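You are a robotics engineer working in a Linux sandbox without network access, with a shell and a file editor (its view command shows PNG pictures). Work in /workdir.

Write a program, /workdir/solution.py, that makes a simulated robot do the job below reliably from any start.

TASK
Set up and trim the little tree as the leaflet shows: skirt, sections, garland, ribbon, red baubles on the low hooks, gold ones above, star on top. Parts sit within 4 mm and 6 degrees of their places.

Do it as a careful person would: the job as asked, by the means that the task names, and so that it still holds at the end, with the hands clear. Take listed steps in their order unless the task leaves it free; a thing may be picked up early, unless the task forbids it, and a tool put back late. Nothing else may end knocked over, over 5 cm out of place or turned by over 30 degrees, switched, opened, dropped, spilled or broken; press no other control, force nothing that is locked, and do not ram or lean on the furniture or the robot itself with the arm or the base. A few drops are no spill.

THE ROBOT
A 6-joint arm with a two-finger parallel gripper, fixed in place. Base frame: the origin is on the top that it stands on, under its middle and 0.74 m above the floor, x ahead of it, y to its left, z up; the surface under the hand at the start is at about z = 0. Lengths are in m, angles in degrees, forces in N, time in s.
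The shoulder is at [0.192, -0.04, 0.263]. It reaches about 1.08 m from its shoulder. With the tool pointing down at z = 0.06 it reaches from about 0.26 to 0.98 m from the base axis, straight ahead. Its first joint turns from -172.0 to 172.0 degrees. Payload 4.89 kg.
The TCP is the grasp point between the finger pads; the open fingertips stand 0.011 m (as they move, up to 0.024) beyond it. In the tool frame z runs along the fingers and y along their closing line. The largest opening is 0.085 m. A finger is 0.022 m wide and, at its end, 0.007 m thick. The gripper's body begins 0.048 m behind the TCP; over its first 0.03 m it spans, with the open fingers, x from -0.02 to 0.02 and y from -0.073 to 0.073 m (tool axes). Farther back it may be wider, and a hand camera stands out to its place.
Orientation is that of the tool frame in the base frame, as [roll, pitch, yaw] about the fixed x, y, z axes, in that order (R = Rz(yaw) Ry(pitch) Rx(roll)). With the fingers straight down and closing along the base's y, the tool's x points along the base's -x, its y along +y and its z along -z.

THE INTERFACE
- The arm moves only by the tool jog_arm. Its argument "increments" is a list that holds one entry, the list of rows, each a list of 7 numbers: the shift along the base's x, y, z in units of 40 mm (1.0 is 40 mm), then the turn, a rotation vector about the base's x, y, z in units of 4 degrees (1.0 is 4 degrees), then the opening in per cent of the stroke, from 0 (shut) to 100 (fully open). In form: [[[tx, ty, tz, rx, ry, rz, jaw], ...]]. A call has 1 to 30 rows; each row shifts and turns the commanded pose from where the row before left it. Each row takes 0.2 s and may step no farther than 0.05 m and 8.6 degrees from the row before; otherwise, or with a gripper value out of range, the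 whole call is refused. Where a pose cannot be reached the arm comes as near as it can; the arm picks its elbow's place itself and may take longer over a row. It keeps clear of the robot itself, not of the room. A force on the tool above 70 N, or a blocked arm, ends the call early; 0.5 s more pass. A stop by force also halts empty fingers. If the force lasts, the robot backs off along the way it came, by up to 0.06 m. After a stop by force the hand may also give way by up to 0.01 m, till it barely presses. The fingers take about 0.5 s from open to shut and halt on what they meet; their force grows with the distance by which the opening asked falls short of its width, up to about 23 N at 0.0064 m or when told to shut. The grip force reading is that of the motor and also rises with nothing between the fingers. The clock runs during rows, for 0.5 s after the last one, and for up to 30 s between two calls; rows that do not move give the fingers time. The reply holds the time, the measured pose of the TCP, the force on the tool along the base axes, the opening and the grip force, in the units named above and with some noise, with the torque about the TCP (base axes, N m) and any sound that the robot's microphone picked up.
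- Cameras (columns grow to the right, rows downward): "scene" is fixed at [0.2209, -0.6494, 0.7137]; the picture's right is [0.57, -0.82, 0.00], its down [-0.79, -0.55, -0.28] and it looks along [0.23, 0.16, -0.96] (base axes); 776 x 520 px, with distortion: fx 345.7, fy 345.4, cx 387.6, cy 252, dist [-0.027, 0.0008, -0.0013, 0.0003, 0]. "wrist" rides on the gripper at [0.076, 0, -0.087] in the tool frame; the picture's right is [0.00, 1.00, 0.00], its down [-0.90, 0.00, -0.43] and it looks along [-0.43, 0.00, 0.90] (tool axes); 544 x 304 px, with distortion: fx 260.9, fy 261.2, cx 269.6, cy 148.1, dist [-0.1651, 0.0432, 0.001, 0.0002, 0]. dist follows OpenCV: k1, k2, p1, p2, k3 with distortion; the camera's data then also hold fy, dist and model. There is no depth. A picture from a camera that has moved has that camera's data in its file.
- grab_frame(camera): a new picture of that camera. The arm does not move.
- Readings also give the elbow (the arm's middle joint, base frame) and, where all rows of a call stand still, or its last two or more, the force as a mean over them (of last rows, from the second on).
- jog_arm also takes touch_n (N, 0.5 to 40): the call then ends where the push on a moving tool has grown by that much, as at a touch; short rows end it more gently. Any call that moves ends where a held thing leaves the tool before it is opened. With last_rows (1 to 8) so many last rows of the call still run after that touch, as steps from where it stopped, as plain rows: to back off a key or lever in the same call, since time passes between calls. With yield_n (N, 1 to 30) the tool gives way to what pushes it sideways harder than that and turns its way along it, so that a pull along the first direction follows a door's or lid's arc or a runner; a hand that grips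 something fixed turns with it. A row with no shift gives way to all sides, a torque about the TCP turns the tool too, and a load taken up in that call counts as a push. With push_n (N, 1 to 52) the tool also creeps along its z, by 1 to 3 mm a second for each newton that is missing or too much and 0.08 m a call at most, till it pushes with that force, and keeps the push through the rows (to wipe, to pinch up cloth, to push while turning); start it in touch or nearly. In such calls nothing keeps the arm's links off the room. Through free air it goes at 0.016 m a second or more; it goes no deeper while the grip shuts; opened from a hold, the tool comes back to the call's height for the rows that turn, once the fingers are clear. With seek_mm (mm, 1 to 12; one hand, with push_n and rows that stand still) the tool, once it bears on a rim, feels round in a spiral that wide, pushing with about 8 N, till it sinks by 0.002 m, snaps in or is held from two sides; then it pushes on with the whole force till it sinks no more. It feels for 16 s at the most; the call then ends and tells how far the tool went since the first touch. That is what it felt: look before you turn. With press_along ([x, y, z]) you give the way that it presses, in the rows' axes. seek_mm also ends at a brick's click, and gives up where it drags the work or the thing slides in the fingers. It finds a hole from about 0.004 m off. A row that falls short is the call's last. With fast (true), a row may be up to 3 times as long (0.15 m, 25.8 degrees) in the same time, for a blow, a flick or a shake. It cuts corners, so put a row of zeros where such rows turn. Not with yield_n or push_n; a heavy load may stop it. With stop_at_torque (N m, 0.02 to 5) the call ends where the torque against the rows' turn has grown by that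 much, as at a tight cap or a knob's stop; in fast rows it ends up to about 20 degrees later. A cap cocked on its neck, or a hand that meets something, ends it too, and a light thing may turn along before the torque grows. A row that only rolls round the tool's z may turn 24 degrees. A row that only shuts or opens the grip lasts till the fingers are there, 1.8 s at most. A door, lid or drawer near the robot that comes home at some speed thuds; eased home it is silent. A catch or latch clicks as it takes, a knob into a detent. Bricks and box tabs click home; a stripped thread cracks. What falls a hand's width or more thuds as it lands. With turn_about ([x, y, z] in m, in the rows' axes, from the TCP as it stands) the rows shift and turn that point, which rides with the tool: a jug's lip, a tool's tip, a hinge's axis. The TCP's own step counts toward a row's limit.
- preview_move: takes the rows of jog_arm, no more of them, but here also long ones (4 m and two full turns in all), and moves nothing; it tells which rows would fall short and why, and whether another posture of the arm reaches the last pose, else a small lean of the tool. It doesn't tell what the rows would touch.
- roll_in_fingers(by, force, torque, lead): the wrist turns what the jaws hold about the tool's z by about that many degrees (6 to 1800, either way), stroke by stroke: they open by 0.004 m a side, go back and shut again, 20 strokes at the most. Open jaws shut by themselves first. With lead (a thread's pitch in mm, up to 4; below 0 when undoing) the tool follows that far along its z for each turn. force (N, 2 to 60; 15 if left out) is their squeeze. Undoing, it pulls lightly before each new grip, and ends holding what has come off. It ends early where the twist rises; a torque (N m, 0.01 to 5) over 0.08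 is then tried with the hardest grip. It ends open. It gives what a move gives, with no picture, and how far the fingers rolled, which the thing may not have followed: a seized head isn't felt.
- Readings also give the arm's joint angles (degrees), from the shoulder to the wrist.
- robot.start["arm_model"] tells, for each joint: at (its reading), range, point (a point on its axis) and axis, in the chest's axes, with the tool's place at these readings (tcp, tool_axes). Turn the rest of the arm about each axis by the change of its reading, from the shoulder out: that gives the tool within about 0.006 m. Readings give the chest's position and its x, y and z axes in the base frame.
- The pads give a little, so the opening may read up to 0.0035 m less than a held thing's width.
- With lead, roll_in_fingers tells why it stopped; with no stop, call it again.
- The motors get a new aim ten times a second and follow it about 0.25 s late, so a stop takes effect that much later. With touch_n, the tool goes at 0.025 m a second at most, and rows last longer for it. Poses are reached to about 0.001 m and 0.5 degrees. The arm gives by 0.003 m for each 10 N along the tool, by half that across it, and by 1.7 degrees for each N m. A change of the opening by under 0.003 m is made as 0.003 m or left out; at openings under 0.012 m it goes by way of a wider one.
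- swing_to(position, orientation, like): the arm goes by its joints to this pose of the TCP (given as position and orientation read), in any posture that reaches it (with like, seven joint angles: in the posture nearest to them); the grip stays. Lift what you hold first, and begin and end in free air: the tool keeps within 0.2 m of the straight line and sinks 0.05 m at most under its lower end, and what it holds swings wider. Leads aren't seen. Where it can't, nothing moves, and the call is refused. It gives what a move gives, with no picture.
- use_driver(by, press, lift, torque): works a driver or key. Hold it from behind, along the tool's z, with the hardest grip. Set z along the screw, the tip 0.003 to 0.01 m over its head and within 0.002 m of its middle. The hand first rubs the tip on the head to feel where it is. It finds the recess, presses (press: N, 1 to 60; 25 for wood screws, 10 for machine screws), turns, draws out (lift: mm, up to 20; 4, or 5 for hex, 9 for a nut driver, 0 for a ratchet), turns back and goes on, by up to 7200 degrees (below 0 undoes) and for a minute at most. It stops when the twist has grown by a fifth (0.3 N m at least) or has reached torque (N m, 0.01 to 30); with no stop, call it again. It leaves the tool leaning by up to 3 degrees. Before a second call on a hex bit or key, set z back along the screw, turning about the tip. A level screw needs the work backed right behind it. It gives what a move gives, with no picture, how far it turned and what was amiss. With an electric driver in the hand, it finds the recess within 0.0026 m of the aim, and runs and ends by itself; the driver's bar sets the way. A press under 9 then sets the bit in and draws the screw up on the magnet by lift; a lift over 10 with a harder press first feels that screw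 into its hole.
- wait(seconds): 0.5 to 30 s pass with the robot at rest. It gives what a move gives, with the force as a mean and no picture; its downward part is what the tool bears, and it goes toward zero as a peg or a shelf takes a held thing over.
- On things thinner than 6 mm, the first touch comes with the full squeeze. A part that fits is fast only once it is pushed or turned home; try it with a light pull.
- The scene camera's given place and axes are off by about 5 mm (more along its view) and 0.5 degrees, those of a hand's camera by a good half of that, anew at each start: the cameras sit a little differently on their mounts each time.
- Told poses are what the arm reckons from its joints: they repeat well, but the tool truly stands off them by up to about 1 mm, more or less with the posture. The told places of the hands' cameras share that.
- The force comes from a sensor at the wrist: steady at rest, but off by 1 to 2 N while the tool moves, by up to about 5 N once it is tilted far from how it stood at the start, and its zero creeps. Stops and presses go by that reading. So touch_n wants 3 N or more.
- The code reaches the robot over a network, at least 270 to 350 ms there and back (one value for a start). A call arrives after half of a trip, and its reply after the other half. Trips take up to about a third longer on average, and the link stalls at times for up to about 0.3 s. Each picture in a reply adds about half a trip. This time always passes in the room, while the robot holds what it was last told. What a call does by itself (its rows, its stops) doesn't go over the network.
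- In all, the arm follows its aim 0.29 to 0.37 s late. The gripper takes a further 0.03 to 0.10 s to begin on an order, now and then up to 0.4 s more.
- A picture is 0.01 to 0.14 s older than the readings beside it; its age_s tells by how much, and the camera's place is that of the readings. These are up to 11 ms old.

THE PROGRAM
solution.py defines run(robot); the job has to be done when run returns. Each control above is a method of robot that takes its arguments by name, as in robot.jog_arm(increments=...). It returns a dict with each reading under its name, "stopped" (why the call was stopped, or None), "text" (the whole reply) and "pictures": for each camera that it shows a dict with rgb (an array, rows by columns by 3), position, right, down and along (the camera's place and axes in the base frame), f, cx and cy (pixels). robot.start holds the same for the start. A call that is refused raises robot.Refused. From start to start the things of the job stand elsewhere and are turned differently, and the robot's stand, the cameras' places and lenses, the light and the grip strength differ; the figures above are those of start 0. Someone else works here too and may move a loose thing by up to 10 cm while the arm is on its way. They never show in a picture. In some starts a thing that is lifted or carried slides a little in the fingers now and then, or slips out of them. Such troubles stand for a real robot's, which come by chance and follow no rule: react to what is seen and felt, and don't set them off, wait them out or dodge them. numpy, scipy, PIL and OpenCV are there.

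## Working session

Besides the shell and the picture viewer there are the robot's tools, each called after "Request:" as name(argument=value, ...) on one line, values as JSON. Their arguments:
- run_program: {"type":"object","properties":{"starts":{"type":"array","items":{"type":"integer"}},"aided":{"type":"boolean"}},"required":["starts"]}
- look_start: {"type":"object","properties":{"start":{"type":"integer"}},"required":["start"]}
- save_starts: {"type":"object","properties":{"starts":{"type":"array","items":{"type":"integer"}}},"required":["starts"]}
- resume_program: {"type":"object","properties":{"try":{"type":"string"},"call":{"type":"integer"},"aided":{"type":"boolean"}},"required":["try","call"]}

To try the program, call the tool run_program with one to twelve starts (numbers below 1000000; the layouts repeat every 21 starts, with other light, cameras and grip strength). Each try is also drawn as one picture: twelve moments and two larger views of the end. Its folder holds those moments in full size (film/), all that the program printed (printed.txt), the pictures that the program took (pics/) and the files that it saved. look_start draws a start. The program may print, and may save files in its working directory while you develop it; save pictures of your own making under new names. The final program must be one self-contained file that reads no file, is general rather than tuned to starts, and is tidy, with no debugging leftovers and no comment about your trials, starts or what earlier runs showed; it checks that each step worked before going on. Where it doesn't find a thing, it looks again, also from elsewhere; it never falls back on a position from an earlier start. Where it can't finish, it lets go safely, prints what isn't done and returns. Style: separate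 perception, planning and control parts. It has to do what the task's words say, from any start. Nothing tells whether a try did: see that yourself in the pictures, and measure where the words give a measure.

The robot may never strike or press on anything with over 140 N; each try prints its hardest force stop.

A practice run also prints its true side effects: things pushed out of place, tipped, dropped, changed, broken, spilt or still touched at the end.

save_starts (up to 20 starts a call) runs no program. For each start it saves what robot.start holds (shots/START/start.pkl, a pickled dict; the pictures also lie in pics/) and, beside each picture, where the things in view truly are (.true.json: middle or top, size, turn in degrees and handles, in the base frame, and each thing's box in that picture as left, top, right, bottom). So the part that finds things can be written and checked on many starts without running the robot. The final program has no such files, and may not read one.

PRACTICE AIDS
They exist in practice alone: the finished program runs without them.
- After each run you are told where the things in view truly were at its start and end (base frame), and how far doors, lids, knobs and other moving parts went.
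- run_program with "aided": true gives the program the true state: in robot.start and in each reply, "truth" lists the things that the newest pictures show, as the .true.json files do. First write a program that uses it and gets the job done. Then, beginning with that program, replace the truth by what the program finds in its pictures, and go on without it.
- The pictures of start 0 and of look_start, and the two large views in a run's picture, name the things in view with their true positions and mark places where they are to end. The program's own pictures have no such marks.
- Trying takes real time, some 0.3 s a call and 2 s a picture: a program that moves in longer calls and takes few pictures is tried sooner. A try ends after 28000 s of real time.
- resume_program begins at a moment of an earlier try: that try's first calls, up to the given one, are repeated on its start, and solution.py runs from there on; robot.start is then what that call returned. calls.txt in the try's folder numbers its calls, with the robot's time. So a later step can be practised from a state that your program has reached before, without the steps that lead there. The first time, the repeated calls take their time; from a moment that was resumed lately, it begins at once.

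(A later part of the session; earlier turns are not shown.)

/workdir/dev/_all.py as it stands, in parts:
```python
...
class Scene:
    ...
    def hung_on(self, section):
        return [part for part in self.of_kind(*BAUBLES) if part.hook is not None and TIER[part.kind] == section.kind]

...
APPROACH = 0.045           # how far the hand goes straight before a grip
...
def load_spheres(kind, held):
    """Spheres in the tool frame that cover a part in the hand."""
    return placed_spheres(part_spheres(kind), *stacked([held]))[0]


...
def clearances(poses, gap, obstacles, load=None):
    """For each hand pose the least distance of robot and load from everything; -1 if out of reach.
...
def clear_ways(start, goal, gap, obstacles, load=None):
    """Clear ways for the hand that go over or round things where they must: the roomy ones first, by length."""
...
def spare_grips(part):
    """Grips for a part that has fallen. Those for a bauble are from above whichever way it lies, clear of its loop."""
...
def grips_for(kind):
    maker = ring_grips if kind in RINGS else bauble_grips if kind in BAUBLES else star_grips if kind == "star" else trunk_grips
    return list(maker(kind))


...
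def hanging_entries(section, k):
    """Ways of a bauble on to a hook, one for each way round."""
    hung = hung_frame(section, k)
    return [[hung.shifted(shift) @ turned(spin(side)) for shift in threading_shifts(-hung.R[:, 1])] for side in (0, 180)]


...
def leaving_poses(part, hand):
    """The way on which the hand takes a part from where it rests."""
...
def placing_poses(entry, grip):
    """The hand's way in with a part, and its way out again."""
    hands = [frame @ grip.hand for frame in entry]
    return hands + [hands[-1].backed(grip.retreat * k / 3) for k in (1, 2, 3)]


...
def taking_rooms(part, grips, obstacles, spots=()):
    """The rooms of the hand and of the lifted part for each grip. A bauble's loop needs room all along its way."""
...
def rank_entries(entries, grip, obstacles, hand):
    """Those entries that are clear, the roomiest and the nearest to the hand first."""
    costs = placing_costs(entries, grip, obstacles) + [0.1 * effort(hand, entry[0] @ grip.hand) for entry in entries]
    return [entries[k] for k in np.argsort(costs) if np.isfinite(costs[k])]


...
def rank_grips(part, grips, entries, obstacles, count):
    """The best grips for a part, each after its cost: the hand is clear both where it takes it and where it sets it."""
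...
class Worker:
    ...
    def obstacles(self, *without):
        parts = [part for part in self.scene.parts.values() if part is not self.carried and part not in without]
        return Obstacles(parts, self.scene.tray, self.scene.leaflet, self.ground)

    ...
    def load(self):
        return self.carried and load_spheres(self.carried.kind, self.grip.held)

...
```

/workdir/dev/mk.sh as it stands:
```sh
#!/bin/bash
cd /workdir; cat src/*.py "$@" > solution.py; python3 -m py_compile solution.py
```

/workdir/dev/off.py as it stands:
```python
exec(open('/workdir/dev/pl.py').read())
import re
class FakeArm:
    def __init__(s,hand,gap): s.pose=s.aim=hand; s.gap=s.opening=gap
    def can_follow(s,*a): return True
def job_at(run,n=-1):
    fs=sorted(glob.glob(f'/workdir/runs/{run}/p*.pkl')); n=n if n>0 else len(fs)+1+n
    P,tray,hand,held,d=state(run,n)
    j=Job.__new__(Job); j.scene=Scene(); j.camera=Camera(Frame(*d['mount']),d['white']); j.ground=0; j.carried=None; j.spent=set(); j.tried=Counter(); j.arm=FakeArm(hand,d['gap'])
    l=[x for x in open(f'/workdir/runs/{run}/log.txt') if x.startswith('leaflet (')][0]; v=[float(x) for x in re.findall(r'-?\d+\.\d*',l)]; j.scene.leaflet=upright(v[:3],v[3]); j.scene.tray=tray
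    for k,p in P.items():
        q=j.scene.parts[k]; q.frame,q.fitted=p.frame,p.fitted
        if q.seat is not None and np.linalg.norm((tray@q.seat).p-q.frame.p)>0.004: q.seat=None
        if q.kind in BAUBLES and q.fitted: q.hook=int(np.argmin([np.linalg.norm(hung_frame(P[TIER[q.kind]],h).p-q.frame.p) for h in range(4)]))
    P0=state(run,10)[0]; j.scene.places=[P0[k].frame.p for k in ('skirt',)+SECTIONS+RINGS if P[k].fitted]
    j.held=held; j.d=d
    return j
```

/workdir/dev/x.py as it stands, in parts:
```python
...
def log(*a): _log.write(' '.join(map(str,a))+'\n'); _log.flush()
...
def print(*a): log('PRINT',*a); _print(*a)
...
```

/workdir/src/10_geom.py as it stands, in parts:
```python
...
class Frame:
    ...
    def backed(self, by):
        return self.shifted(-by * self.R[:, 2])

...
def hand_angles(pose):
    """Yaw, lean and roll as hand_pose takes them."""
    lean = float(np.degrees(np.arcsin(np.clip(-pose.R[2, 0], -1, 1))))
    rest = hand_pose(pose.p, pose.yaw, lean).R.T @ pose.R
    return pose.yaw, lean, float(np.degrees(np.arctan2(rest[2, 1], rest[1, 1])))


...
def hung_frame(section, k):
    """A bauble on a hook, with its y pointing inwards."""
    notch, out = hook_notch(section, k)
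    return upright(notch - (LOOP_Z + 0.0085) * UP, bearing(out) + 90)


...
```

```bash
cd /workdir && dev/mk.sh dev/x.py && cat > dev/fin.py <<'EOF'
# end state from the last pictures' truth (aided runs)
import glob,pickle,sys,numpy as np
Z={'skirt':.023,'large':.117,'garland':.1095,'middle':.188,'ribbon':.184,'small':.262,'star':.333}
w=lambda a,p=90:(a+p/2)%p-p/2
for run in sorted(glob.glob(f'/workdir/runs/{sys.argv[1]}*')):
    fs=sorted(glob.glob(run+'/p*.pkl')); T={}; st=None; B={}
    for f in fs[:8]+fs[-16:]:
        for t in pickle.load(open(f,'rb'))['truth']:
            k=[k for k in list(Z)+['stand'] if k in t['name'].split()]
            if k: T[k[0]]=t
            elif 'mini' in t['name'] and t['centre'][2]>.045: B[t['name'].split()[1],round(np.degrees(np.arctan2(*(np.array(t['centre'])-T['large']['centre'])[1::-1]))/90-T['large']['yaw']/90)%4]=t
    c=np.array(T['large']['centre']); y=T['large']['yaw']; out=[]
    for k,z in Z.items():
        d=1000*np.linalg.norm(np.array(T[k]['centre'])-[c[0],c[1],z]); out.append('%s %.0f/%d'%(k[:3],d,T[k].get('tilt',0))+('y%d'%w(T[k]['yaw']-y) if k in('middle','star') else ''))
    e=[(1000*np.linalg.norm(np.array(t['centre'])-[c[0]+r*np.cos(np.radians(y+90*h)),c[1]+r*np.sin(np.radians(y+90*h)),z]),t['tilt'],abs(w(t['yaw']-y))) for (k,h),t in B.items() for r,z in [(.1205,.051) if k=='red' else (.0955,.125)]]
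    L=open(run+'/log.txt').read().split('\n')
    print(run.split('/')[-1][4:],' '.join(out),'| baubles',len(e),np.max(e,0).round() if e else '',L[-2][4:],'push',sum('NOTE push' in l for l in L),'shift',sum('NOTE shift' in l for l in L),'lean',sum('NOTE lean' in l for l in L))
EOF
python3 dev/fin.py 040
```

```text
start84 ski 2/0 lar 0/0 gar 1/0 mid 0/0y0 rib 2/1 sma 0/0 sta 0/0y1 | baubles 8 [1. 2. 1.] t 1114.4 cpu 118 push 1 shift 0 lean 3
start85 ski 1/0 lar 0/0 gar 2/1 mid 1/0y0 rib 1/1 sma 1/0 sta 1/0y0 | baubles 8 [2. 1. 1.] t 1041.3 cpu 104 push 1 shift 0 lean 0
start86 ski 1/0 lar 0/0 gar 1/0 mid 1/0y-1 rib 0/0 sma 1/0 sta 1/0y0 | baubles 8 [2. 1. 1.] t 1010.2 cpu 110 push 1 shift 0 lean 2
start87 ski 1/0 lar 0/0 gar 2/1 mid 0/0y0 rib 0/0 sma 1/0 sta 1/0y0 | baubles 8 [1. 4. 2.] t 958.1 cpu 103 push 0 shift 0 lean 2
start88 ski 1/0 lar 0/0 gar 1/0 mid 0/0y2 rib 2/1 sma 0/0 sta 0/0y1 | baubles 8 [3. 1. 2.] t 984.0 cpu 96 push 1 shift 0 lean 0
start89 ski 0/0 lar 0/0 gar 1/0 mid 1/0y1 rib 1/0 sma 1/0 sta 0/0y0 | baubles 8 [3. 2. 2.] t 1063.6 cpu 100 push 2 shift 0 lean 1
start90 ski 1/0 lar 0/0 gar 2/1 mid 0/0y0 rib 0/0 sma 0/0 sta 1/0y-1 | baubles 8 [1. 1. 1.] t 1060.3 cpu 114 push 0 shift 0 lean 8
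start91 ski 1/0 lar 0/0 gar 1/1 mid 1/0y1 rib 2/1 sma 1/0 sta 1/0y1 | baubles 8 [3. 2. 2.] t 1369.1 cpu 151 push 0 shift 1 lean 1
start92 ski 1/0 lar 0/0 gar 1/0 mid 0/0y-1 rib 2/1 sma 1/0 sta 1/0y-1 | baubles 8 [2. 2. 3.] t 993.3 cpu 103 push 2 shift 0 lean 0
start93 ski 1/0 lar 0/0 gar 1/1 mid 1/0y0 rib 0/0 sma 1/0 sta 1/0y1 | baubles 8 [2. 1. 1.] t 1092.5 cpu 102 push 0 shift 0 lean 3
```

Request:
run_program(starts=[136,137,138,139,140,141,142,143,144,145,146], aided=true)

```text
start 136: the program ran to its end; ended at 1033 s after 466 calls; force stops 0; side effects: none; picture: runs/051_start136/film.png
truly, at the start (base frame, m): little tree stand middle [0.292, -0.516, 0.047], turned 94.0 degrees; mini red bauble middle [0.248, -0.354, 0.034], turned 92.0 degrees; mini red bauble middle [0.247, -0.308, 0.034], turned 92.0 degrees; large tree section middle [0.309, -0.918, 0.047], turned 88.0 degrees; mini red bauble middle [0.245, -0.262, 0.034], turned 92.0 degrees; mini red bauble middle [0.244, -0.216, 0.034], turned 92.0 degrees; small tree section middle [0.451, -0.084, 0.05], turned 97.0 degrees; mini gold bauble middle [0.202, -0.355, 0.034], turned 92.0 degrees; mini gold bauble middle [0.201, -0.309, 0.034], turned 92.0 degrees; wired bead garland middle [0.25, -0.672, 0.005], turned 99.0 degrees; mini gold bauble middle [0.199, -0.263, 0.034], turned 92.0 degrees; mini gold bauble middle [0.198, -0.217, 0.034], turned 92.0 degrees; middle tree section middle [0.416, -0.302, 0.044], turned 84.0 degrees; wired ribbon hoop middle [0.296, -0.003, 0.009], turned 98.0 degrees; star topper middle [0.219, -0.166, 0.049], turned 92.0 degrees; little tree skirt middle [0.454, -0.669, 0.022], turned 96.0 degrees
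truly, at the end (base frame, m): mini red bauble middle [0.413, -0.517, 0.051], turned 89.0 degrees; mini red bauble middle [0.171, -0.515, 0.051], turned -90.0 degrees; large tree section middle [0.292, -0.516, 0.117], turned 90.0 degrees; mini red bauble middle [0.293, -0.396, 0.051], turned 180.0 degrees; mini red bauble middle [0.291, -0.636, 0.051], turned 0.0 degrees; small tree section middle [0.292, -0.516, 0.262], turned 96.0 degrees; mini gold bauble middle [0.197, -0.515, 0.125], turned -89.0 degrees; mini gold bauble middle [0.387, -0.517, 0.125], turned 90.0 degrees; wired bead garland middle [0.292, -0.516, 0.11], turned -82.0 degrees; mini gold bauble middle [0.293, -0.421, 0.125], turned 179.0 degrees; mini gold bauble middle [0.291, -0.612, 0.125], turned 0.0 degrees; middle tree section middle [0.292, -0.516, 0.188], turned 89.0 degrees; wired ribbon hoop middle [0.292, -0.514, 0.184], turned -24.0 degrees; star topper middle [0.292, -0.516, 0.333], turned 89.0 degrees; little tree skirt middle [0.291, -0.516, 0.023], turned 93.0 degrees
The tree is set up and trimmed.

start 137: the program ran to its end; ended at 1069 s after 493 calls; force stops 0; side effects: none; picture: runs/051_start137/film.png
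truly, at the start (base frame, m): little tree stand middle [0.367, -0.515, 0.047], turned 88.0 degrees; mini red bauble middle [0.245, -0.447, 0.034], turned 94.0 degrees; mini red bauble middle [0.242, -0.401, 0.034], turned 94.0 degrees; large tree section middle [0.306, -0.919, 0.047], turned 74.0 degrees; mini red bauble middle [0.239, -0.355, 0.034], turned 94.0 degrees; mini red bauble middle [0.236, -0.309, 0.034], turned 94.0 degrees; small tree section middle [0.467, -0.044, 0.05], turned 85.0 degrees; mini gold bauble middle [0.199, -0.45, 0.034], turned 94.0 degrees; mini gold bauble middle [0.196, -0.404, 0.034], turned 94.0 degrees; wired bead garland middle [0.197, -0.648, 0.005], turned 93.0 degrees; mini gold bauble middle [0.193, -0.358, 0.034], turned 94.0 degrees; mini gold bauble middle [0.19, -0.313, 0.034], turned 94.0 degrees; middle tree section middle [0.426, -0.292, 0.044], turned 85.0 degrees; wired ribbon hoop middle [0.252, -0.005, 0.009], turned 74.0 degrees; star topper middle [0.209, -0.261, 0.049], turned 94.0 degrees; little tree skirt middle [0.435, -0.675, 0.022], turned 90.0 degrees
truly, at the end (base frame, m): mini red bauble middle [0.366, -0.635, 0.051], turned 179.0 degrees; mini red bauble middle [0.488, -0.515, 0.051], turned -90.0 degrees; large tree section middle [0.367, -0.515, 0.117], turned 90.0 degrees; mini red bauble middle [0.367, -0.395, 0.051], turned 180.0 degrees; mini red bauble middle [0.246, -0.514, 0.051], turned -90.0 degrees; small tree section middle [0.367, -0.515, 0.262], turned 83.0 degrees; mini gold bauble middle [0.367, -0.611, 0.125], turned -180.0 degrees; mini gold bauble middle [0.463, -0.515, 0.125], turned 90.0 degrees; wired bead garland middle [0.368, -0.515, 0.11], turned 92.0 degrees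; mini gold bauble middle [0.272, -0.515, 0.125], turned -90.0 degrees; mini gold bauble middle [0.367, -0.419, 0.125], turned 179.0 degrees; middle tree section middle [0.367, -0.515, 0.188], turned 90.0 degrees; wired ribbon hoop middle [0.366, -0.513, 0.184], turned -153.0 degrees; star topper middle [0.367, -0.514, 0.333], turned 180.0 degrees; little tree skirt middle [0.368, -0.514, 0.023], turned 89.0 degrees
Trouble: the skirt is not where it was.
The tree is set up and trimmed.

start 138: the program ran to its end; ended at 1034 s after 463 calls; force stops 0; side effects: none; picture: runs/051_start138/film.png
truly, at the start (base frame, m): little tree stand middle [0.313, -0.509, 0.047], turned 87.0 degrees; mini red bauble middle [0.115, -0.379, 0.034], turned 62.0 degrees; mini red bauble middle [0.136, -0.338, 0.034], turned 62.0 degrees; large tree section middle [0.317, -0.91, 0.047], turned 84.0 degrees; mini red bauble middle [0.158, -0.297, 0.034], turned 62.0 degrees; mini red bauble middle [0.179, -0.257, 0.034], turned 62.0 degrees; small tree section middle [0.458, -0.045, 0.05], turned 72.0 degrees; mini gold bauble middle [0.074, -0.357, 0.034], turned 62.0 degrees; mini gold bauble middle [0.096, -0.317, 0.034], turned 62.0 degrees; wired bead garland middle [0.214, -0.654, 0.005], turned 93.0 degrees; mini gold bauble middle [0.117, -0.276, 0.034], turned 62.0 degrees; mini gold bauble middle [0.138, -0.235, 0.034], turned 62.0 degrees; middle tree section middle [0.381, -0.318, 0.044], turned 89.0 degrees; wired ribbon hoop middle [0.27, -0.029, 0.009], turned 69.0 degrees; star topper middle [0.182, -0.202, 0.049], turned 62.0 degrees; little tree skirt middle [0.438, -0.666, 0.022], turned 89.0 degrees
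truly, at the end (base frame, m): little tree stand middle [0.313, -0.509, 0.047], turned 87.0 degrees; mini red bauble middle [0.406, -0.432, 0.051], turned 129.0 degrees; mini red bauble middle [0.221, -0.586, 0.051], turned -48.0 degrees; large tree section middle [0.314, -0.509, 0.117], turned 130.0 degrees; mini red bauble middle [0.236, -0.416, 0.051], turned -138.0 degrees; mini red bauble middle [0.391, -0.601, 0.051], turned 40.0 degrees; small tree section middle [0.313, -0.509, 0.262], turned 65.0 degrees; mini gold bauble middle [0.386, -0.447, 0.125], turned 130.0 degrees; mini gold bauble middle [0.24, -0.57, 0.125], turned -51.0 degrees; wired bead garland middle [0.312, -0.509, 0.11], turned 12.0 degrees; mini gold bauble middle [0.252, -0.436, 0.125], turned -140.0 degrees; mini gold bauble middle [0.375, -0.581, 0.125], turned 41.0 degrees; middle tree section middle [0.313, -0.508, 0.188], turned 40.0 degrees; wired ribbon hoop middle [0.313, -0.509, 0.184], turned 142.0 degrees; star topper middle [0.313, -0.509, 0.333], turned 40.0 degrees; little tree skirt middle [0.313, -0.51, 0.023], turned 83.0 degrees
The tree is set up and trimmed.

start 139: the program ran to its end; ended at 1967 s after 818 calls; force stops 0; side effects: none; picture: runs/051_start139/film.png
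truly, at the start (base frame, m): little tree stand middle [0.281, -0.497, 0.047], turned 66.0 degrees; mini red bauble middle [0.195, -0.348, 0.034], turned 72.0 degrees; mini red bauble middle [0.209, -0.304, 0.034], turned 72.0 degrees; large tree section middle [0.37, -0.919, 0.047], turned 87.0 degrees; mini red bauble middle [0.224, -0.26, 0.034], turned 72.0 degrees; mini red bauble middle [0.238, -0.216, 0.034], turned 72.0 degrees; small tree section middle [0.459, -0.058, 0.05], turned 104.0 degrees; mini gold bauble middle [0.152, -0.334, 0.034], turned 72.0 degrees; mini gold bauble middle [0.166, -0.29, 0.034], turned 72.0 degrees; wired bead garland middle [0.23, -0.681, 0.005], turned 81.0 degrees; mini gold bauble middle [0.18, -0.246, 0.034], turned 72.0 degrees; mini gold bauble middle [0.194, -0.202, 0.034], turned 72.0 degrees; middle tree section middle [0.43, -0.29, 0.044], turned 90.0 degrees; wired ribbon hoop middle [0.202, -0.036, 0.009], turned 65.0 degrees; star topper middle [0.231, -0.162, 0.049], turned 72.0 degrees; little tree skirt middle [0.435, -0.675, 0.022], turned 90.0 degrees
truly, at the end (base frame, m): mini red bauble middle [0.223, -0.264, 0.034], turned 31.0 degrees; mini red bauble middle [0.394, -0.537, 0.051], turned 70.0 degrees; large tree section middle [0.281, -0.497, 0.117], turned 70.0 degrees; mini red bauble middle [0.322, -0.383, 0.051], turned 160.0 degrees; mini red bauble middle [0.241, -0.61, 0.051], turned -19.0 degrees; small tree section middle [0.281, -0.497, 0.262], turned 108.0 degrees; mini gold bauble middle [0.15, -0.336, 0.034], turned 72.0 degrees; mini gold bauble middle [0.165, -0.292, 0.034], turned 72.0 degrees; wired bead garland middle [0.28, -0.497, 0.11], turned 16.0 degrees; mini gold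 bauble middle [0.179, -0.249, 0.034], turned 72.0 degrees; mini gold bauble middle [0.193, -0.205, 0.034], turned 72.0 degrees; middle tree section middle [0.281, -0.497, 0.188], turned 70.0 degrees; wired ribbon hoop middle [0.279, -0.497, 0.184], turned 62.0 degrees; star topper middle [0.231, -0.164, 0.049], turned 72.0 degrees; little tree skirt middle [0.281, -0.497, 0.023], turned 86.0 degrees
Trouble: the skirt slipped out of the fingers.
Trouble: the hand met something on its way to the red bauble 1.
Giving up: the same step keeps failing.
Not in place: red bauble 1, gold bauble 1, gold bauble 2, gold bauble 3, gold bauble 4, star.

start 140: the program ran to its end; ended at 1333 s after 546 calls; force stops 0; side effects: none; picture: runs/051_start140/film.png
truly, at the start (base frame, m): little tree stand middle [0.287, -0.516, 0.047], turned 98.0 degrees; mini red bauble middle [0.261, -0.399, 0.034], turned 88.0 degrees; mini red bauble middle [0.262, -0.353, 0.034], turned 88.0 degrees; large tree section middle [0.341, -0.907, 0.047], turned 97.0 degrees; mini red bauble middle [0.264, -0.307, 0.034], turned 88.0 degrees; mini red bauble middle [0.265, -0.261, 0.034], turned 88.0 degrees; small tree section middle [0.46, -0.059, 0.05], turned 82.0 degrees; mini gold bauble middle [0.215, -0.398, 0.034], turned 88.0 degrees; mini gold bauble middle [0.216, -0.352, 0.034], turned 88.0 degrees; wired bead garland middle [0.224, -0.665, 0.005], turned 86.0 degrees; mini gold bauble middle [0.218, -0.306, 0.034], turned 88.0 degrees; mini gold bauble middle [0.219, -0.26, 0.034], turned 88.0 degrees; middle tree section middle [0.425, -0.285, 0.044], turned 90.0 degrees; wired ribbon hoop middle [0.253, -0.069, 0.009], turned 72.0 degrees; star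 topper middle [0.244, -0.21, 0.049], turned 88.0 degrees; little tree skirt middle [0.453, -0.66, 0.022], turned 91.0 degrees
truly, at the end (base frame, m): mini red bauble middle [0.407, -0.516, 0.051], turned 90.0 degrees; mini red bauble middle [0.287, -0.637, 0.051], turned -179.0 degrees; large tree section middle [0.287, -0.516, 0.117], turned 90.0 degrees; mini red bauble middle [0.166, -0.515, 0.051], turned 90.0 degrees; mini red bauble middle [0.287, -0.396, 0.051], turned 180.0 degrees; small tree section middle [0.287, -0.516, 0.262], turned 84.0 degrees; mini gold bauble middle [0.286, -0.612, 0.125], turned 179.0 degrees; mini gold bauble middle [0.382, -0.517, 0.125], turned 90.0 degrees; wired bead garland middle [0.287, -0.515, 0.11], turned -154.0 degrees; mini gold bauble middle [0.192, -0.515, 0.125], turned -89.0 degrees; mini gold bauble middle [0.288, -0.421, 0.125], turned 179.0 degrees; middle tree section middle [0.287, -0.516, 0.188], turned 89.0 degrees; wired ribbon hoop middle [0.285, -0.515, 0.184], turned 44.0 degrees; star topper middle [0.287, -0.516, 0.333], turned 0.0 degrees; little tree skirt middle [0.287, -0.517, 0.023], turned 97.0 degrees
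Trouble: the large section slipped out of the fingers.
Trouble: the small section slipped out of the fingers.
The tree is set up and trimmed.

start 141: the program ran to its end; ended at 1665 s after 705 calls; force stops 0; side effects: none; picture: runs/051_start141/film.png
truly, at the start (base frame, m): little tree stand middle [0.375, -0.48, 0.047], turned 76.0 degrees; mini red bauble middle [0.197, -0.37, 0.034], turned 80.0 degrees; mini red bauble middle [0.204, -0.325, 0.034], turned 80.0 degrees; large tree section middle [0.301, -0.915, 0.047], turned 104.0 degrees; mini red bauble middle [0.212, -0.28, 0.034], turned 80.0 degrees; mini red bauble middle [0.22, -0.234, 0.034], turned 80.0 degrees; small tree section middle [0.471, -0.056, 0.05], turned 84.0 degrees; mini gold bauble middle [0.151, -0.363, 0.034], turned 80.0 degrees; mini gold bauble middle [0.159, -0.317, 0.034], turned 80.0 degrees; wired bead garland middle [0.204, -0.639, 0.005], turned 74.0 degrees; mini gold bauble middle [0.167, -0.272, 0.034], turned 80.0 degrees; mini gold bauble middle [0.174, -0.227, 0.034], turned 80.0 degrees; middle tree section middle [0.414, -0.275, 0.044], turned 94.0 degrees; wired ribbon hoop middle [0.26, -0.06, 0.009], turned 125.0 degrees; star topper middle [0.205, -0.181, 0.049], turned 80.0 degrees; little tree skirt middle [0.402, -0.654, 0.022], turned 88.0 degrees
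truly, at the end (base frame, m): mini red bauble middle [0.418, -0.594, 0.051], turned 17.0 degrees; mini red bauble middle [0.488, -0.439, 0.051], turned 110.0 degrees; large tree section middle [0.375, -0.481, 0.117], turned 111.0 degrees; mini red bauble middle [0.333, -0.368, 0.051], turned -159.0 degrees; mini red bauble middle [0.262, -0.523, 0.051], turned -71.0 degrees; small tree section middle [0.375, -0.481, 0.262], turned 89.0 degrees; mini gold bauble middle [0.286, -0.515, 0.125], turned 112.0 degrees; mini gold bauble middle [0.409, -0.57, 0.125], turned 22.0 degrees; wired bead garland middle [0.374, -0.48, 0.109], turned 65.0 degrees; mini gold bauble middle [0.341, -0.392, 0.125], turned -159.0 degrees; mini gold bauble middle [0.464, -0.447, 0.125], turned 110.0 degrees; middle tree section middle [0.375, -0.481, 0.188], turned 111.0 degrees; wired ribbon hoop middle [0.373, -0.48, 0.184], turned -97.0 degrees; star topper middle [0.375, -0.481, 0.333], turned -70.0 degrees; little tree skirt middle [0.376, -0.479, 0.023], turned 88.0 degrees
Trouble: the ribbon slipped out of the fingers.
Trouble: the ribbon slipped out of the fingers.
Trouble: the ribbon slipped out of the fingers.
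Trouble: there is no way to carry the red bauble 1.
Trouble: the gold bauble 1 slipped out of the fingers.
The tree is set up and trimmed.

start 142: the program ran to its end; ended at 1102 s after 508 calls; force stops 0; side effects: none; picture: runs/051_start142/film.png
truly, at the start (base frame, m): little tree stand middle [0.352, -0.475, 0.047], turned 102.0 degrees; mini red bauble middle [0.265, -0.349, 0.034], turned 107.0 degrees; mini red bauble middle [0.252, -0.305, 0.034], turned 107.0 degrees; large tree section middle [0.392, -0.902, 0.047], turned 95.0 degrees; mini red bauble middle [0.238, -0.261, 0.034], turned 107.0 degrees; mini red bauble middle [0.225, -0.217, 0.034], turned 107.0 degrees; small tree section middle [0.466, -0.041, 0.05], turned 90.0 degrees; mini gold bauble middle [0.221, -0.363, 0.034], turned 107.0 degrees; mini gold bauble middle [0.208, -0.319, 0.034], turned 107.0 degrees; wired bead garland middle [0.219, -0.65, 0.005], turned 87.0 degrees; mini gold bauble middle [0.194, -0.274, 0.034], turned 107.0 degrees; mini gold bauble middle [0.181, -0.23, 0.034], turned 107.0 degrees; middle tree section middle [0.425, -0.285, 0.044], turned 90.0 degrees; wired ribbon hoop middle [0.301, -0.043, 0.009], turned 75.0 degrees; star topper middle [0.189, -0.176, 0.049], turned 107.0 degrees; little tree skirt middle [0.416, -0.661, 0.022], turned 79.0 degrees
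truly, at the end (base frame, m): mini red bauble middle [0.456, -0.415, 0.051], turned -60.0 degrees; mini red bauble middle [0.247, -0.534, 0.051], turned -61.0 degrees; large tree section middle [0.352, -0.475, 0.117], turned 120.0 degrees; mini red bauble middle [0.411, -0.579, 0.051], turned 30.0 degrees; small tree section middle [0.351, -0.475, 0.262], turned 82.0 degrees; mini gold bauble middle [0.398, -0.558, 0.125], turned -150.0 degrees; mini gold bauble middle [0.435, -0.428, 0.125], turned 119.0 degrees; wired bead garland middle [0.352, -0.474, 0.11], turned 102.0 degrees; mini gold bauble middle [0.268, -0.522, 0.125], turned -61.0 degrees; mini gold bauble middle [0.305, -0.391, 0.125], turned -150.0 degrees; middle tree section middle [0.351, -0.475, 0.188], turned 119.0 degrees; wired ribbon hoop middle [0.352, -0.475, 0.184], turned 29.0 degrees; star topper middle [0.351, -0.475, 0.333], turned -60.0 degrees; little tree skirt middle [0.352, -0.474, 0.023], turned 84.0 degrees; bauble holder middle [0.216, -0.267, 0.014], turned 107.0 degrees
Trouble: the skirt is not where it was.
The tree is set up and trimmed.

start 143: the program ran to its end; ended at 1017 s after 462 calls; force stops 0; side effects: none; picture: runs/051_start143/film.png
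truly, at the start (base frame, m): little tree stand middle [0.375, -0.513, 0.047], turned 95.0 degrees; mini red bauble middle [0.256, -0.428, 0.034], turned 98.0 degrees; mini red bauble middle [0.249, -0.382, 0.034], turned 98.0 degrees; large tree section middle [0.32, -0.886, 0.047], turned 85.0 degrees; mini red bauble middle [0.243, -0.337, 0.034], turned 98.0 degrees; mini red bauble middle [0.237, -0.291, 0.034], turned 98.0 degrees; small tree section middle [0.473, -0.091, 0.05], turned 84.0 degrees; mini gold bauble middle [0.21, -0.434, 0.034], turned 98.0 degrees; mini gold bauble middle [0.204, -0.389, 0.034], turned 98.0 degrees; wired bead garland middle [0.225, -0.576, 0.005], turned 94.0 degrees; mini gold bauble middle [0.198, -0.343, 0.034], turned 98.0 degrees; mini gold bauble middle [0.191, -0.297, 0.034], turned 98.0 degrees; middle tree section middle [0.426, -0.321, 0.044], turned 93.0 degrees; wired ribbon hoop middle [0.203, -0.137, 0.009], turned 93.0 degrees; star topper middle [0.207, -0.245, 0.049], turned 98.0 degrees; little tree skirt middle [0.435, -0.675, 0.022], turned 90.0 degrees
truly, at the end (base frame, m): mini red bauble middle [0.468, -0.436, 0.051], turned -49.0 degrees; mini red bauble middle [0.283, -0.591, 0.051], turned 130.0 degrees; large tree section middle [0.375, -0.514, 0.117], turned 130.0 degrees; mini red bauble middle [0.453, -0.606, 0.051], turned 39.0 degrees; small tree section middle [0.375, -0.513, 0.262], turned 80.0 degrees; mini gold bauble middle [0.436, -0.587, 0.125], turned -141.0 degrees; mini gold bauble middle [0.302, -0.575, 0.125], turned -50.0 degrees; wired bead garland middle [0.375, -0.513, 0.11], turned 180.0 degrees; mini gold bauble middle [0.448, -0.453, 0.125], turned 130.0 degrees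; mini gold bauble middle [0.313, -0.44, 0.125], turned -140.0 degrees; middle tree section middle [0.375, -0.513, 0.188], turned 130.0 degrees; wired ribbon hoop middle [0.375, -0.513, 0.184], turned 42.0 degrees; star topper middle [0.375, -0.513, 0.333], turned -50.0 degrees; little tree skirt middle [0.375, -0.514, 0.023], turned 85.0 degrees
The tree is set up and trimmed.

start 144: the program ran to its end; ended at 1393 s after 620 calls; force stops 0; side effects: none; picture: runs/051_start144/film.png
truly, at the start (base frame, m): little tree stand middle [0.337, -0.492, 0.047], turned 70.0 degrees; mini red bauble middle [0.184, -0.417, 0.034], turned 111.0 degrees; mini red bauble middle [0.167, -0.374, 0.034], turned 111.0 degrees; large tree section middle [0.31, -0.912, 0.047], turned 72.0 degrees; mini red bauble middle [0.151, -0.331, 0.034], turned 111.0 degrees; mini red bauble middle [0.134, -0.288, 0.034], turned 111.0 degrees; small tree section middle [0.467, -0.032, 0.05], turned 88.0 degrees; mini gold bauble middle [0.141, -0.434, 0.034], turned 111.0 degrees; mini gold bauble middle [0.124, -0.391, 0.034], turned 111.0 degrees; wired bead garland middle [0.2, -0.651, 0.005], turned 92.0 degrees; mini gold bauble middle [0.108, -0.348, 0.034], turned 111.0 degrees; mini gold bauble middle [0.091, -0.305, 0.034], turned 111.0 degrees; middle tree section middle [0.376, -0.275, 0.044], turned 95.0 degrees; wired ribbon hoop middle [0.291, -0.001, 0.009], turned 98.0 degrees; star topper middle [0.094, -0.25, 0.049], turned 111.0 degrees; little tree skirt middle [0.413, -0.66, 0.022], turned 91.0 degrees
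truly, at the end (base frame, m): mini red bauble middle [0.217, -0.492, 0.051], turned 90.0 degrees; mini red bauble middle [0.458, -0.491, 0.051], turned 90.0 degrees; large tree section middle [0.338, -0.492, 0.117], turned 90.0 degrees; mini red bauble middle [0.337, -0.371, 0.051], turned 180.0 degrees; small tree section middle [0.337, -0.492, 0.262], turned 83.0 degrees; mini gold bauble middle [0.338, -0.396, 0.125], turned 0.0 degrees; wired bead garland middle [0.338, -0.492, 0.109], turned -74.0 degrees; mini gold bauble middle [0.434, -0.492, 0.125], turned 90.0 degrees; mini gold bauble middle [0.242, -0.492, 0.125], turned 92.0 degrees; middle tree section middle [0.338, -0.492, 0.188], turned 90.0 degrees; wired ribbon hoop middle [0.337, -0.493, 0.184], turned 143.0 degrees; star topper middle [0.337, -0.492, 0.333], turned -179.0 degrees; little tree skirt middle [0.337, -0.491, 0.023], turned 87.0 degrees
Trouble: the gold bauble 1 slipped out of the fingers.
Trouble: the gold bauble 4 slipped out of the fingers.
Trouble: the gold bauble 1 slipped out of the fingers.
The tree is set up and trimmed.

start 145: the program ran to its end; ended at 1162 s after 508 calls; force stops 0; side effects: none; picture: runs/051_start145/film.png
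truly, at the start (base frame, m): little tree stand middle [0.312, -0.466, 0.047], turned 89.0 degrees; mini red bauble middle [0.218, -0.376, 0.034], turned 92.0 degrees; mini red bauble middle [0.216, -0.33, 0.034], turned 92.0 degrees; large tree section middle [0.353, -0.92, 0.047], turned 110.0 degrees; mini red bauble middle [0.215, -0.284, 0.034], turned 92.0 degrees; mini red bauble middle [0.213, -0.238, 0.034], turned 92.0 degrees; small tree section middle [0.468, -0.058, 0.05], turned 104.0 degrees; mini gold bauble middle [0.172, -0.377, 0.034], turned 92.0 degrees; mini gold bauble middle [0.17, -0.331, 0.034], turned 92.0 degrees; wired bead garland middle [0.213, -0.661, 0.005], turned 92.0 degrees; mini gold bauble middle [0.169, -0.285, 0.034], turned 92.0 degrees; mini gold bauble middle [0.167, -0.239, 0.034], turned 92.0 degrees; middle tree section middle [0.436, -0.28, 0.044], turned 91.0 degrees; wired ribbon hoop middle [0.285, -0.048, 0.009], turned 109.0 degrees; star topper middle [0.189, -0.188, 0.049], turned 92.0 degrees; little tree skirt middle [0.39, -0.66, 0.022], turned 86.0 degrees
truly, at the end (base frame, m): mini red bauble middle [0.391, -0.558, 0.051], turned -140.0 degrees; mini red bauble middle [0.404, -0.388, 0.051], turned 130.0 degrees; large tree section middle [0.312, -0.466, 0.117], turned 130.0 degrees; mini red bauble middle [0.22, -0.544, 0.051], turned -50.0 degrees; mini red bauble middle [0.235, -0.374, 0.051], turned -138.0 degrees; small tree section middle [0.312, -0.467, 0.262], turned 109.0 degrees; mini gold bauble middle [0.239, -0.528, 0.125], turned 130.0 degrees; mini gold bauble middle [0.252, -0.393, 0.125], turned -141.0 degrees; wired bead garland middle [0.312, -0.466, 0.109], turned -139.0 degrees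; mini gold bauble middle [0.373, -0.54, 0.125], turned 39.0 degrees; mini gold bauble middle [0.386, -0.406, 0.125], turned 130.0 degrees; middle tree section middle [0.312, -0.467, 0.188], turned 40.0 degrees; wired ribbon hoop middle [0.311, -0.465, 0.184], turned -119.0 degrees; star topper middle [0.312, -0.467, 0.333], turned 40.0 degrees; little tree skirt middle [0.311, -0.466, 0.023], turned 91.0 degrees
The tree is set up and trimmed.

start 146: the program ran to its end; ended at 1050 s after 464 calls; force stops 0; side effects: none; picture: runs/051_start146/film.png
truly, at the start (base frame, m): little tree stand middle [0.297, -0.515, 0.047], turned 98.0 degrees; mini red bauble middle [0.191, -0.35, 0.034], turned 75.0 degrees; mini red bauble middle [0.202, -0.306, 0.034], turned 75.0 degrees; large tree section middle [0.374, -0.911, 0.047], turned 95.0 degrees; mini red bauble middle [0.214, -0.261, 0.034], turned 75.0 degrees; mini red bauble middle [0.226, -0.217, 0.034], turned 75.0 degrees; small tree section middle [0.469, -0.061, 0.05], turned 91.0 degrees; mini gold bauble middle [0.146, -0.339, 0.034], turned 75.0 degrees; mini gold bauble middle [0.158, -0.294, 0.034], turned 75.0 degrees; wired bead garland middle [0.204, -0.664, 0.005], turned 88.0 degrees; mini gold bauble middle [0.17, -0.25, 0.034], turned 75.0 degrees; mini gold bauble middle [0.181, -0.205, 0.034], turned 75.0 degrees; middle tree section middle [0.425, -0.272, 0.044], turned 89.0 degrees; wired ribbon hoop middle [0.253, 0.001, 0.009], turned 81.0 degrees; star topper middle [0.216, -0.162, 0.049], turned 75.0 degrees; little tree skirt middle [0.435, -0.675, 0.022], turned 90.0 degrees
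truly, at the end (base frame, m): mini red bauble middle [0.177, -0.514, 0.051], turned -89.0 degrees; large tree section middle [0.297, -0.514, 0.117], turned 90.0 degrees; mini red bauble middle [0.418, -0.514, 0.051], turned 90.0 degrees; mini red bauble middle [0.297, -0.394, 0.051], turned -180.0 degrees; small tree section middle [0.297, -0.515, 0.262], turned 98.0 degrees; mini gold bauble middle [0.202, -0.515, 0.125], turned -90.0 degrees; mini gold bauble middle [0.393, -0.514, 0.125], turned 90.0 degrees; wired bead garland middle [0.297, -0.515, 0.11], turned 58.0 degrees; mini gold bauble middle [0.298, -0.61, 0.125], turned 0.0 degrees; mini gold bauble middle [0.297, -0.419, 0.125], turned -179.0 degrees; middle tree section middle [0.297, -0.515, 0.188], turned 90.0 degrees; wired ribbon hoop middle [0.296, -0.515, 0.184], turned 175.0 degrees; star topper middle [0.297, -0.515, 0.333], turned 90.0 degrees; little tree skirt middle [0.296, -0.514, 0.023], turned 95.0 degrees
The tree is set up and trimmed.
```

```bash
cd /workdir; python3 dev/fin.py 051
```

```text
start136 ski 1/0 lar 0/0 gar 1/0 mid 0/0y-1 rib 2/1 sma 0/0 sta 0/0y-1 | baubles 8 [1. 2. 1.] t 1032.5 cpu 133 push 0 shift 0 lean 1
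start137 ski 1/0 lar 0/0 gar 1/0 mid 0/0y0 rib 2/1 sma 0/0 sta 1/0y0 | baubles 8 [1. 1. 1.] t 1068.6 cpu 151 push 0 shift 0 lean 2
start138 ski 1/0 lar 0/0 gar 2/1 mid 1/0y0 rib 1/0 sma 1/0 sta 1/0y0 | baubles 8 [1. 1. 2.] t 1032.8 cpu 139 push 0 shift 0 lean 2
start139 ski 0/0 lar 0/0 gar 1/0 mid 0/0y0 rib 2/1 sma 0/0 sta 441/0y2 | baubles 3 [1. 1. 1.] t 1966.8 cpu 613 push 0 shift 13 lean 0
start140 ski 1/0 lar 0/0 gar 1/0 mid 0/0y-1 rib 2/2 sma 0/0 sta 0/0y0 | baubles 8 [1. 2. 1.] t 1332.8 cpu 238 push 0 shift 0 lean 0
start141 ski 2/0 lar 0/0 gar 2/1 mid 0/0y0 rib 2/1 sma 0/0 sta 0/0y-1 | baubles 8 [1. 1. 4.] t 1664.0 cpu 249 push 0 shift 1 lean 3
start142 ski 1/0 lar 0/0 gar 1/0 mid 1/0y-1 rib 0/0 sma 1/0 sta 1/0y0 | baubles 8 [2. 1. 1.] t 1101.4 cpu 142 push 1 shift 0 lean 3
start143 ski 0/0 lar 0/0 gar 1/0 mid 1/0y0 rib 1/0 sma 1/0 sta 1/0y0 | baubles 8 [1. 1. 1.] t 1016.2 cpu 139 push 0 shift 0 lean 3
start144 ski 1/0 lar 0/0 gar 1/0 mid 0/0y0 rib 1/1 sma 1/0 sta 1/0y1 | baubles 8 [1. 2. 2.] t 1392.2 cpu 212 push 0 shift 1 lean 4
start145 ski 1/0 lar 0/0 gar 1/0 mid 1/0y0 rib 1/1 sma 1/0 sta 1/0y0 | baubles 8 [2. 1. 2.] t 1161.5 cpu 166 push 3 shift 0 lean 0
start146 ski 1/0 lar 0/0 gar 1/0 mid 1/0y0 rib 1/1 sma 1/0 sta 1/0y0 | baubles 8 [1. 1. 1.] t 1049.0 cpu 131 push 0 shift 0 lean 0
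```

```bash
cd /workdir && awk '/== red/{f=1} f' runs/051_start139/log.txt | grep -E "==|grip|NOTE|PRINT|MOVED|stopped" | cut -c1-150 | head -60; grep -E "^leaflet" runs/051_start139/log.txt;  grep -h "NOTE slip" runs/051*/log.txt | cut -c10-90
```

```text
== red t 477.9 cpu 86
   grip red bauble 3 [-90.  41.  -0.] world [-18.  41.  -0.]
== red t 528.1 cpu 89
   grip red bauble 4 [-90.  41.  -0.] world [-18.  41.  -0.]
== red t 592.6 cpu 96
   grip red bauble 2 [-90.  41.  -0.] world [-18.  41.  -0.]
== red t 648.1 cpu 102
   grip red bauble 1 None
NOTE shift red bauble 1
   grip red bauble 1 [108.  -0.   0.] world [180.  -0.  -0.]
     jog {'touch_n': 4} t 712.6 [0.2204, -0.2613, 0.0399] left [-0.3 -0.  -5.1] F [0.3, -0.2, 0.9] gap 0.0281 stopped in row 22: the force on the tool
== red t 716.6 cpu 126
   grip red bauble 1 None
NOTE shift red bauble 1
   grip red bauble 1 [165.   8.  -0.] world [-165.    0.    0.]
     jog {'touch_n': 4} t 814.7 [0.2263, -0.2636, 0.0391] left [ 0.1  1.  -5.1] F [-0.1, 0.9, 1.7] gap 0.0281 stopped in row 23: the force on the tool
== red t 818.5 cpu 161
   grip red bauble 1 None
NOTE shift red bauble 1
   grip red bauble 1 [101.  10.   0.] world [-53.   0.  -0.]
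     jog {'touch_n': 4} t 924.1 [0.2241, -0.2658, 0.0383] left [ 0.1 -0.3 -4.6] F [0.4, 0.0, 1.2] gap 0.0281 stopped in row 23: the force on the tool 
== red t 928.1 cpu 208
   grip red bauble 1 None
NOTE shift red bauble 1
   grip red bauble 1 [-90. -11.  -1.] world [120.   0.   0.]
     jog {'touch_n': 4} t 1041.8 [0.2225, -0.266, 0.0376] left [ 0.1  0.7 -4.8] F [-0.2, -0.2, 1.7] gap 0.0281 stopped in row 23: the force on the too
== red t 1045.9 cpu 255
   grip red bauble 1 None
NOTE shift red bauble 1
   grip red bauble 1 [ 7. -9.  0.] world [-157.   -0.   -0.]
     jog {'touch_n': 4} t 1151.3 [0.2239, -0.2632, 0.0394] left [-0.2  0.3 -4.8] F [-0.1, 1.3, 2.1] gap 0.0281 stopped in row 23: the force on the too
== red t 1155.3 cpu 298
   grip red bauble 1 None
NOTE shift red bauble 1
   grip red bauble 1 [-96.  -3.  -0.] world [113.   0.  -0.]
     jog {'touch_n': 5} t 1242.1 [0.2217, -0.2616, 0.0782] left [ -0.3  -0.6 -19.5] F [0.6, 0.9, 0.9] gap 0.0345 stopped in row 4: the force on the to
PRINT Trouble: the hand met something on its way to the red bauble 1.
== red t 1262.0 cpu 350
   grip red bauble 1 None
NOTE shift red bauble 1
   grip red bauble 1 [-176.    0.   -1.] world [-142.  -20.   -0.]
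     jog {'touch_n': 4} t 1341.9 [0.228, -0.2592, 0.039] left [-0.7 -0.3 -4.6] F [-0.9, 0.2, 0.7] gap 0.0281 stopped in row 24: the force on the tool 
== red t 1346.0 cpu 370
   grip red bauble 1 None
NOTE shift red bauble 1
   grip red bauble 1 [-15.  -7.   0.] world [-165.    0.    0.]
     jog {'touch_n': 4} t 1450.0 [0.226, -0.2616, 0.0388] left [-0.4 -0.1 -4.6] F [-0.6, 1.3, -0.2] gap 0.0281 stopped in row 23: the force on the too
== red t 1454.5 cpu 418
   grip red bauble 1 None
NOTE shift red bauble 1
   grip red bauble 1 [-174.    2.    0.] world [-142.  -13.   -0.]
     jog {'touch_n': 4} t 1535.9 [0.2286, -0.2588, 0.0372] left [ 0.1  0.2 -4.3] F [-0.2, 0.2, -0.2] gap 0.0275 stopped in row 25: the force on the to
== red t 1539.9 cpu 436
   grip red bauble 1 None
NOTE shift red bauble 1
   grip red bauble 1 [178.  -6.  -0.] world [-150.    0.   -0.]
     jog {'touch_n': 4} t 1645.2 [0.2218, -0.2628, 0.0396] left [ 0.1 -0.8 -4.9] F [-0.7, 0.2, -0.1] gap 0.0281 stopped in row 25: the force on the to
== red t 1649.2 cpu 484
   grip red bauble 1 None
NOTE shift red bauble 1
leaflet (array([ 0.0991, -0.8813,  0.    ]), -6.000000000000001)
 at [ 0.3469 -0.6104  0.1806] from [ 0.4331 -0.6759 -0.    ]
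 at [ 0.3269 -0.8545  0.2015] from [ 0.3418 -0.9064 -0.    ]
 at [ 0.4356 -0.3209  0.2811] from [ 0.462  -0.0595 -0.    ]
 at [ 0.2691 -0.0973  0.0525] from [ 0.259  -0.0587 -0.    ]
 at [ 0.3279 -0.0964  0.1819] from [ 0.2607 -0.0618 -0.    ]
 at [ 0.3446 -0.0164  0.0524] from [ 0.3092  0.0035 -0.    ]
 at [ 0.1901 -0.4178  0.1021] from [ 0.1498 -0.3628  0.0053]
 at [ 0.1344 -0.4464  0.1415] from [ 0.1413 -0.4358  0.0058]
 at [ 0.2121 -0.3211  0.1277] from [ 0.0905 -0.3076  0.0054]
 at [ 0.5037 -0.0337  0.045 ] from [ 0.4534 -0.0342  0.0168]
```

```bash
cd /workdir && grep -n -B6 -A3 "grip red bauble 1 None" runs/051_start139/log.txt | head -24 | cut -c1-160; grep -c "preview" runs/051_start139/log.txt; ls runs/051_start139 | grep -E "red_(locate_sight|hang_measure)" | head -20 | tr '\n' ' '
```

```text
209-     lean 2.4 err -0 -1 -2 y0 tilt 0/1
210-== red t 648.1 cpu 102
211-  # p070_red_hang_measure_hooks t 658.8 hand [ 0.14  -0.449  0.191] [161.  15.   0.]
212-     fix large OK 0.41/95 [ 0.2798 -0.497   0.0691] yaw 70.2 tilt 0.0 err -1 0 -1 y0 tilt 0/0 
213-  # p071_red_locate_sight t 663.7 hand [ 0.243 -0.265  0.152] [165. -20.   0.]
214-     fix tray OK 0.65/172 [ 0.1995 -0.2553 -0.    ] yaw 72.0 tilt 0.0  
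215:   grip red bauble 1 None
216-NOTE shift red bauble 1
217-   grip red bauble 1 [108.  -0.   0.] world [180.  -0.  -0.]
218-  # p072_red_take_close_on t 689.9 hand [ 0.193 -0.35   0.085] [180.  -0.  -0.]
--
231-  # p077_red_locate_sight t 738.3 hand [ 0.217 -0.282  0.11 ] [-103.   20.    0.]
232-     fix fallen ball OK 0.84/120 [ 0.2215 -0.262   0.0052] yaw -0.0 tilt 0.0 err -4 -1 -1 tilt 0/7 
233-     fix loop OK 0.27/75 [ 0.2198 -0.2625  0.0053] yaw 30.4 tilt 7.6 err -2 -0 -1 tilt 8/7 
234-  # p078_red_hang_measure_hooks t 750.8 hand [ 0.141 -0.448  0.19 ] [160.  15.  -0.]
235-     fix large OK 0.43/96 [ 0.2793 -0.4967  0.0691] yaw 70.3 tilt 0.0 err -2 0 -1 y0 tilt 0/0 
236-     !! preview refused [ 0.123 -0.452  0.068]
237:   grip red bauble 1 None
238-NOTE shift red bauble 1
239-   grip red bauble 1 [165.   8.  -0.] world [-165.    0.    0.]
240-  # p079_red_take_close_on t 786.3 hand [ 0.222 -0.262  0.084] [-165.   -0.    0.]
--
253-  # p084_red_locate_sight t 836.0 hand [ 0.202 -0.268  0.11 ] [-165.   20.    0.]
254-     fix fallen ball OK 0.87/120 [ 0.2214 -0.2619  0.0053] yaw 0.0 tilt 0.0 err -1 -2 -1 tilt 0/9 
10
p052_red_hang_measure_hooks.pkl p053_red_locate_sight.pkl p058_red_hang_measure_hooks.pkl p059_red_locate_sight.pkl p064_red_hang_measure_hooks.pkl p065_red_locate_sight.pkl p070_red_hang_measure_hooks.pkl p071_red_locate_sight.pkl p075_red_locate_sight.pkl p076_red_locate_sight.pkl p077_red_locate_sight.pkl p078_red_hang_measure_hooks.pkl p082_red_locate_sight.pkl p083_red_locate_sight.pkl p084_red_locate_sight.pkl p085_red_hang_measure_hooks.pkl p089_red_locate_sight.pkl p090_red_locate_sight.pkl p091_red_locate_sight.pkl p092_red_hang_measure_hooks.pkl 
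```

```bash
cd /workdir && cat > /tmp/t20.py <<'EOF'
exec(open('/workdir/dev/off.py').read())
for n in (72,79,86):
    j=job_at('051_start139',n); part=j.scene.parts['red 1']; sec=j.scene.parts['large']
    hook=[k for k in range(4) if k not in [p.hook for p in j.scene.hung_on(sec)]][0]
    ents=hanging_entries(sec,hook); ob=j.obstacles(part)
    print(n,part.frame.p,round(part.frame.yaw),round(part.frame.tilt),'hook',hook,hung_frame(sec,hook).p)
    for nm,G in (('std',grips_for('red')),('spare',spare_grips(part))):
        for c,g in rank_grips(part,G,ents,ob,4):
            hand=part.frame@g.hand; e=rank_entries(ents,g,ob,hand)[0]; pl=placing_poses(e,g)
            way=next(clear_ways(j.arm.pose,hand.backed(APPROACH),g.opening,j.obstacles()),None)
            car=next(clear_ways(leaving_poses(part,hand)[-1],pl[0],g.width,ob,load_spheres('red',g.held)),None)
            print('  ',nm,'%.1f'%c,np.round(hand_angles(g.hand)),'take %.1f'%(1000*taking_rooms(part,[g],ob)[0,0]),'place',np.round(1000*clearances(pl,g.release,ob)),np.round(hand_angles(pl[0])),way is not None,car is not None)
EOF
python3 /tmp/t20.py; grep "preview" runs/051_start139/log.txt | sort | uniq -c; grep -n "preview_move" runs/051_start139/calls.txt | tail -2 | cut -c1-300; grep -h -E "^leaflet" runs/0*_start{13,55,76,97,118,139}/log.txt 2>/dev/null
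```

```text
72 [ 0.1928 -0.3499  0.006 ] 72 0 hook 1 [ 0.1669 -0.4563  0.0208]
   std 4.0 [135. -57.  -0.] take 3.0 place [ 6.  8.  5.  8. 11. 12. 18.] [ 25. -57.  -0.] True False
   spare 4.1 [138. -57.   0.] take 3.0 place [11.  7.  3.  5. 11. 11.  9.] [ 28. -57.   0.] True False
   spare 5.8 [-62.  56. -14.] take -1.8 place [11. 11.  8. 10. 14. 15. 18.] [-171.   56.  -14.] True False
   spare 6.4 [-42.  57.  -0.] take -1.8 place [11.  7.  3.  5. 11. 11.  9.] [-152.   57.   -0.] True False
   spare 7.2 [158. -56. -14.] take 0.1 place [ 8.  4. -0. -1.  8.  7. -0.] [ 48. -56. -14.] True False
79 [ 0.2198 -0.2625  0.0053] 30 8 hook 1 [ 0.1664 -0.4562  0.0208]
   std 4.9 [135. -57.  -0.] take 0.5 place [ 6.  8.  5.  8. 11. 12. 18.] [ 25. -57.  -0.] True True
   spare 5.4 [128. -58.   7.] take -0.9 place [14.  9.  7.  9. 13. 13. 15.] [ 18. -58.   7.] True False
   spare 5.5 [142. -58.  -8.] take 2.0 place [ 0.  7.  5.  9. 11. 13. 20.] [ 32. -58.  -8.] True False
   spare 6.4 [148. -58.  -6.] take 2.0 place [10.  6.  1.  2.  9.  5. -1.] [ 38. -58.  -6.] True False
   spare 6.6 [161. -56. -21.] take -0.9 place [ 7.  3.  2.  2.  8. 10. 16.] [ 51. -56. -21.] True False
86 [ 0.2228 -0.2639  0.0055] -154 10 hook 1 [ 0.167  -0.4568  0.0211]
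   std 4.7 [-45. -65.   0.] take 0.2 place [13.  8.  8. 13. 15. 16. 23.] [ 25. -65.  -0.] True False
   std 4.9 [-45. -57.  -0.] take 0.5 place [ 6.  8.  5.  8. 11. 12. 18.] [ 25. -57.  -0.] True False
   spare 3.7 [-38. -65. -13.] take 2.3 place [12.  8.  7. 14. 14. 18. 26.] [ 33. -65. -13.] True False
   spare 3.9 [-22. -72. -21.] take 2.1 place [11.  6.  7. 15. 14. 18. 26.] [ 48. -72. -21.] True False
   spare 3.9 [-28. -64. -15.] take 2.3 place [10.  6.  6. 10. 12. 14. 22.] [ 42. -64. -15.] True False
   spare 5.0 [-54. -65.   6.] take -0.5 place [15.  9.  9. 15. 16. 18. 25.] [ 17. -65.   6.] True False
      1      !! preview refused [ 0.122 -0.455  0.064]
      1      !! preview refused [ 0.123 -0.451  0.067]
      1      !! preview refused [ 0.123 -0.452  0.068]
      1      !! preview refused [ 0.125 -0.452  0.068]
      3      !! preview refused [ 0.125 -0.453  0.068]
      1      !! preview refused [ 0.125 -0.454  0.068]
      2      !! preview refused [ 0.127 -0.453  0.07 ]
814:814 1959.8 s preview_move
816:816 1962.7 s preview_move
leaflet (array([ 0.1056, -0.8817,  0.    ]), -5.0)
leaflet (array([ 0.1038, -0.8845,  0.    ]), -5.0)
leaflet (array([ 0.1131, -0.872 ,  0.    ]), -4.0)
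leaflet (array([ 0.1116, -0.8762,  0.    ]), -4.0)
leaflet (array([ 0.1033, -0.8815,  0.    ]), -5.0)
leaflet (array([ 0.1052, -0.8839,  0.    ]), -5.0)
leaflet (array([ 0.1108, -0.8874,  0.    ]), -5.0)
leaflet (array([ 0.0991, -0.8813,  0.    ]), -6.000000000000001)
```

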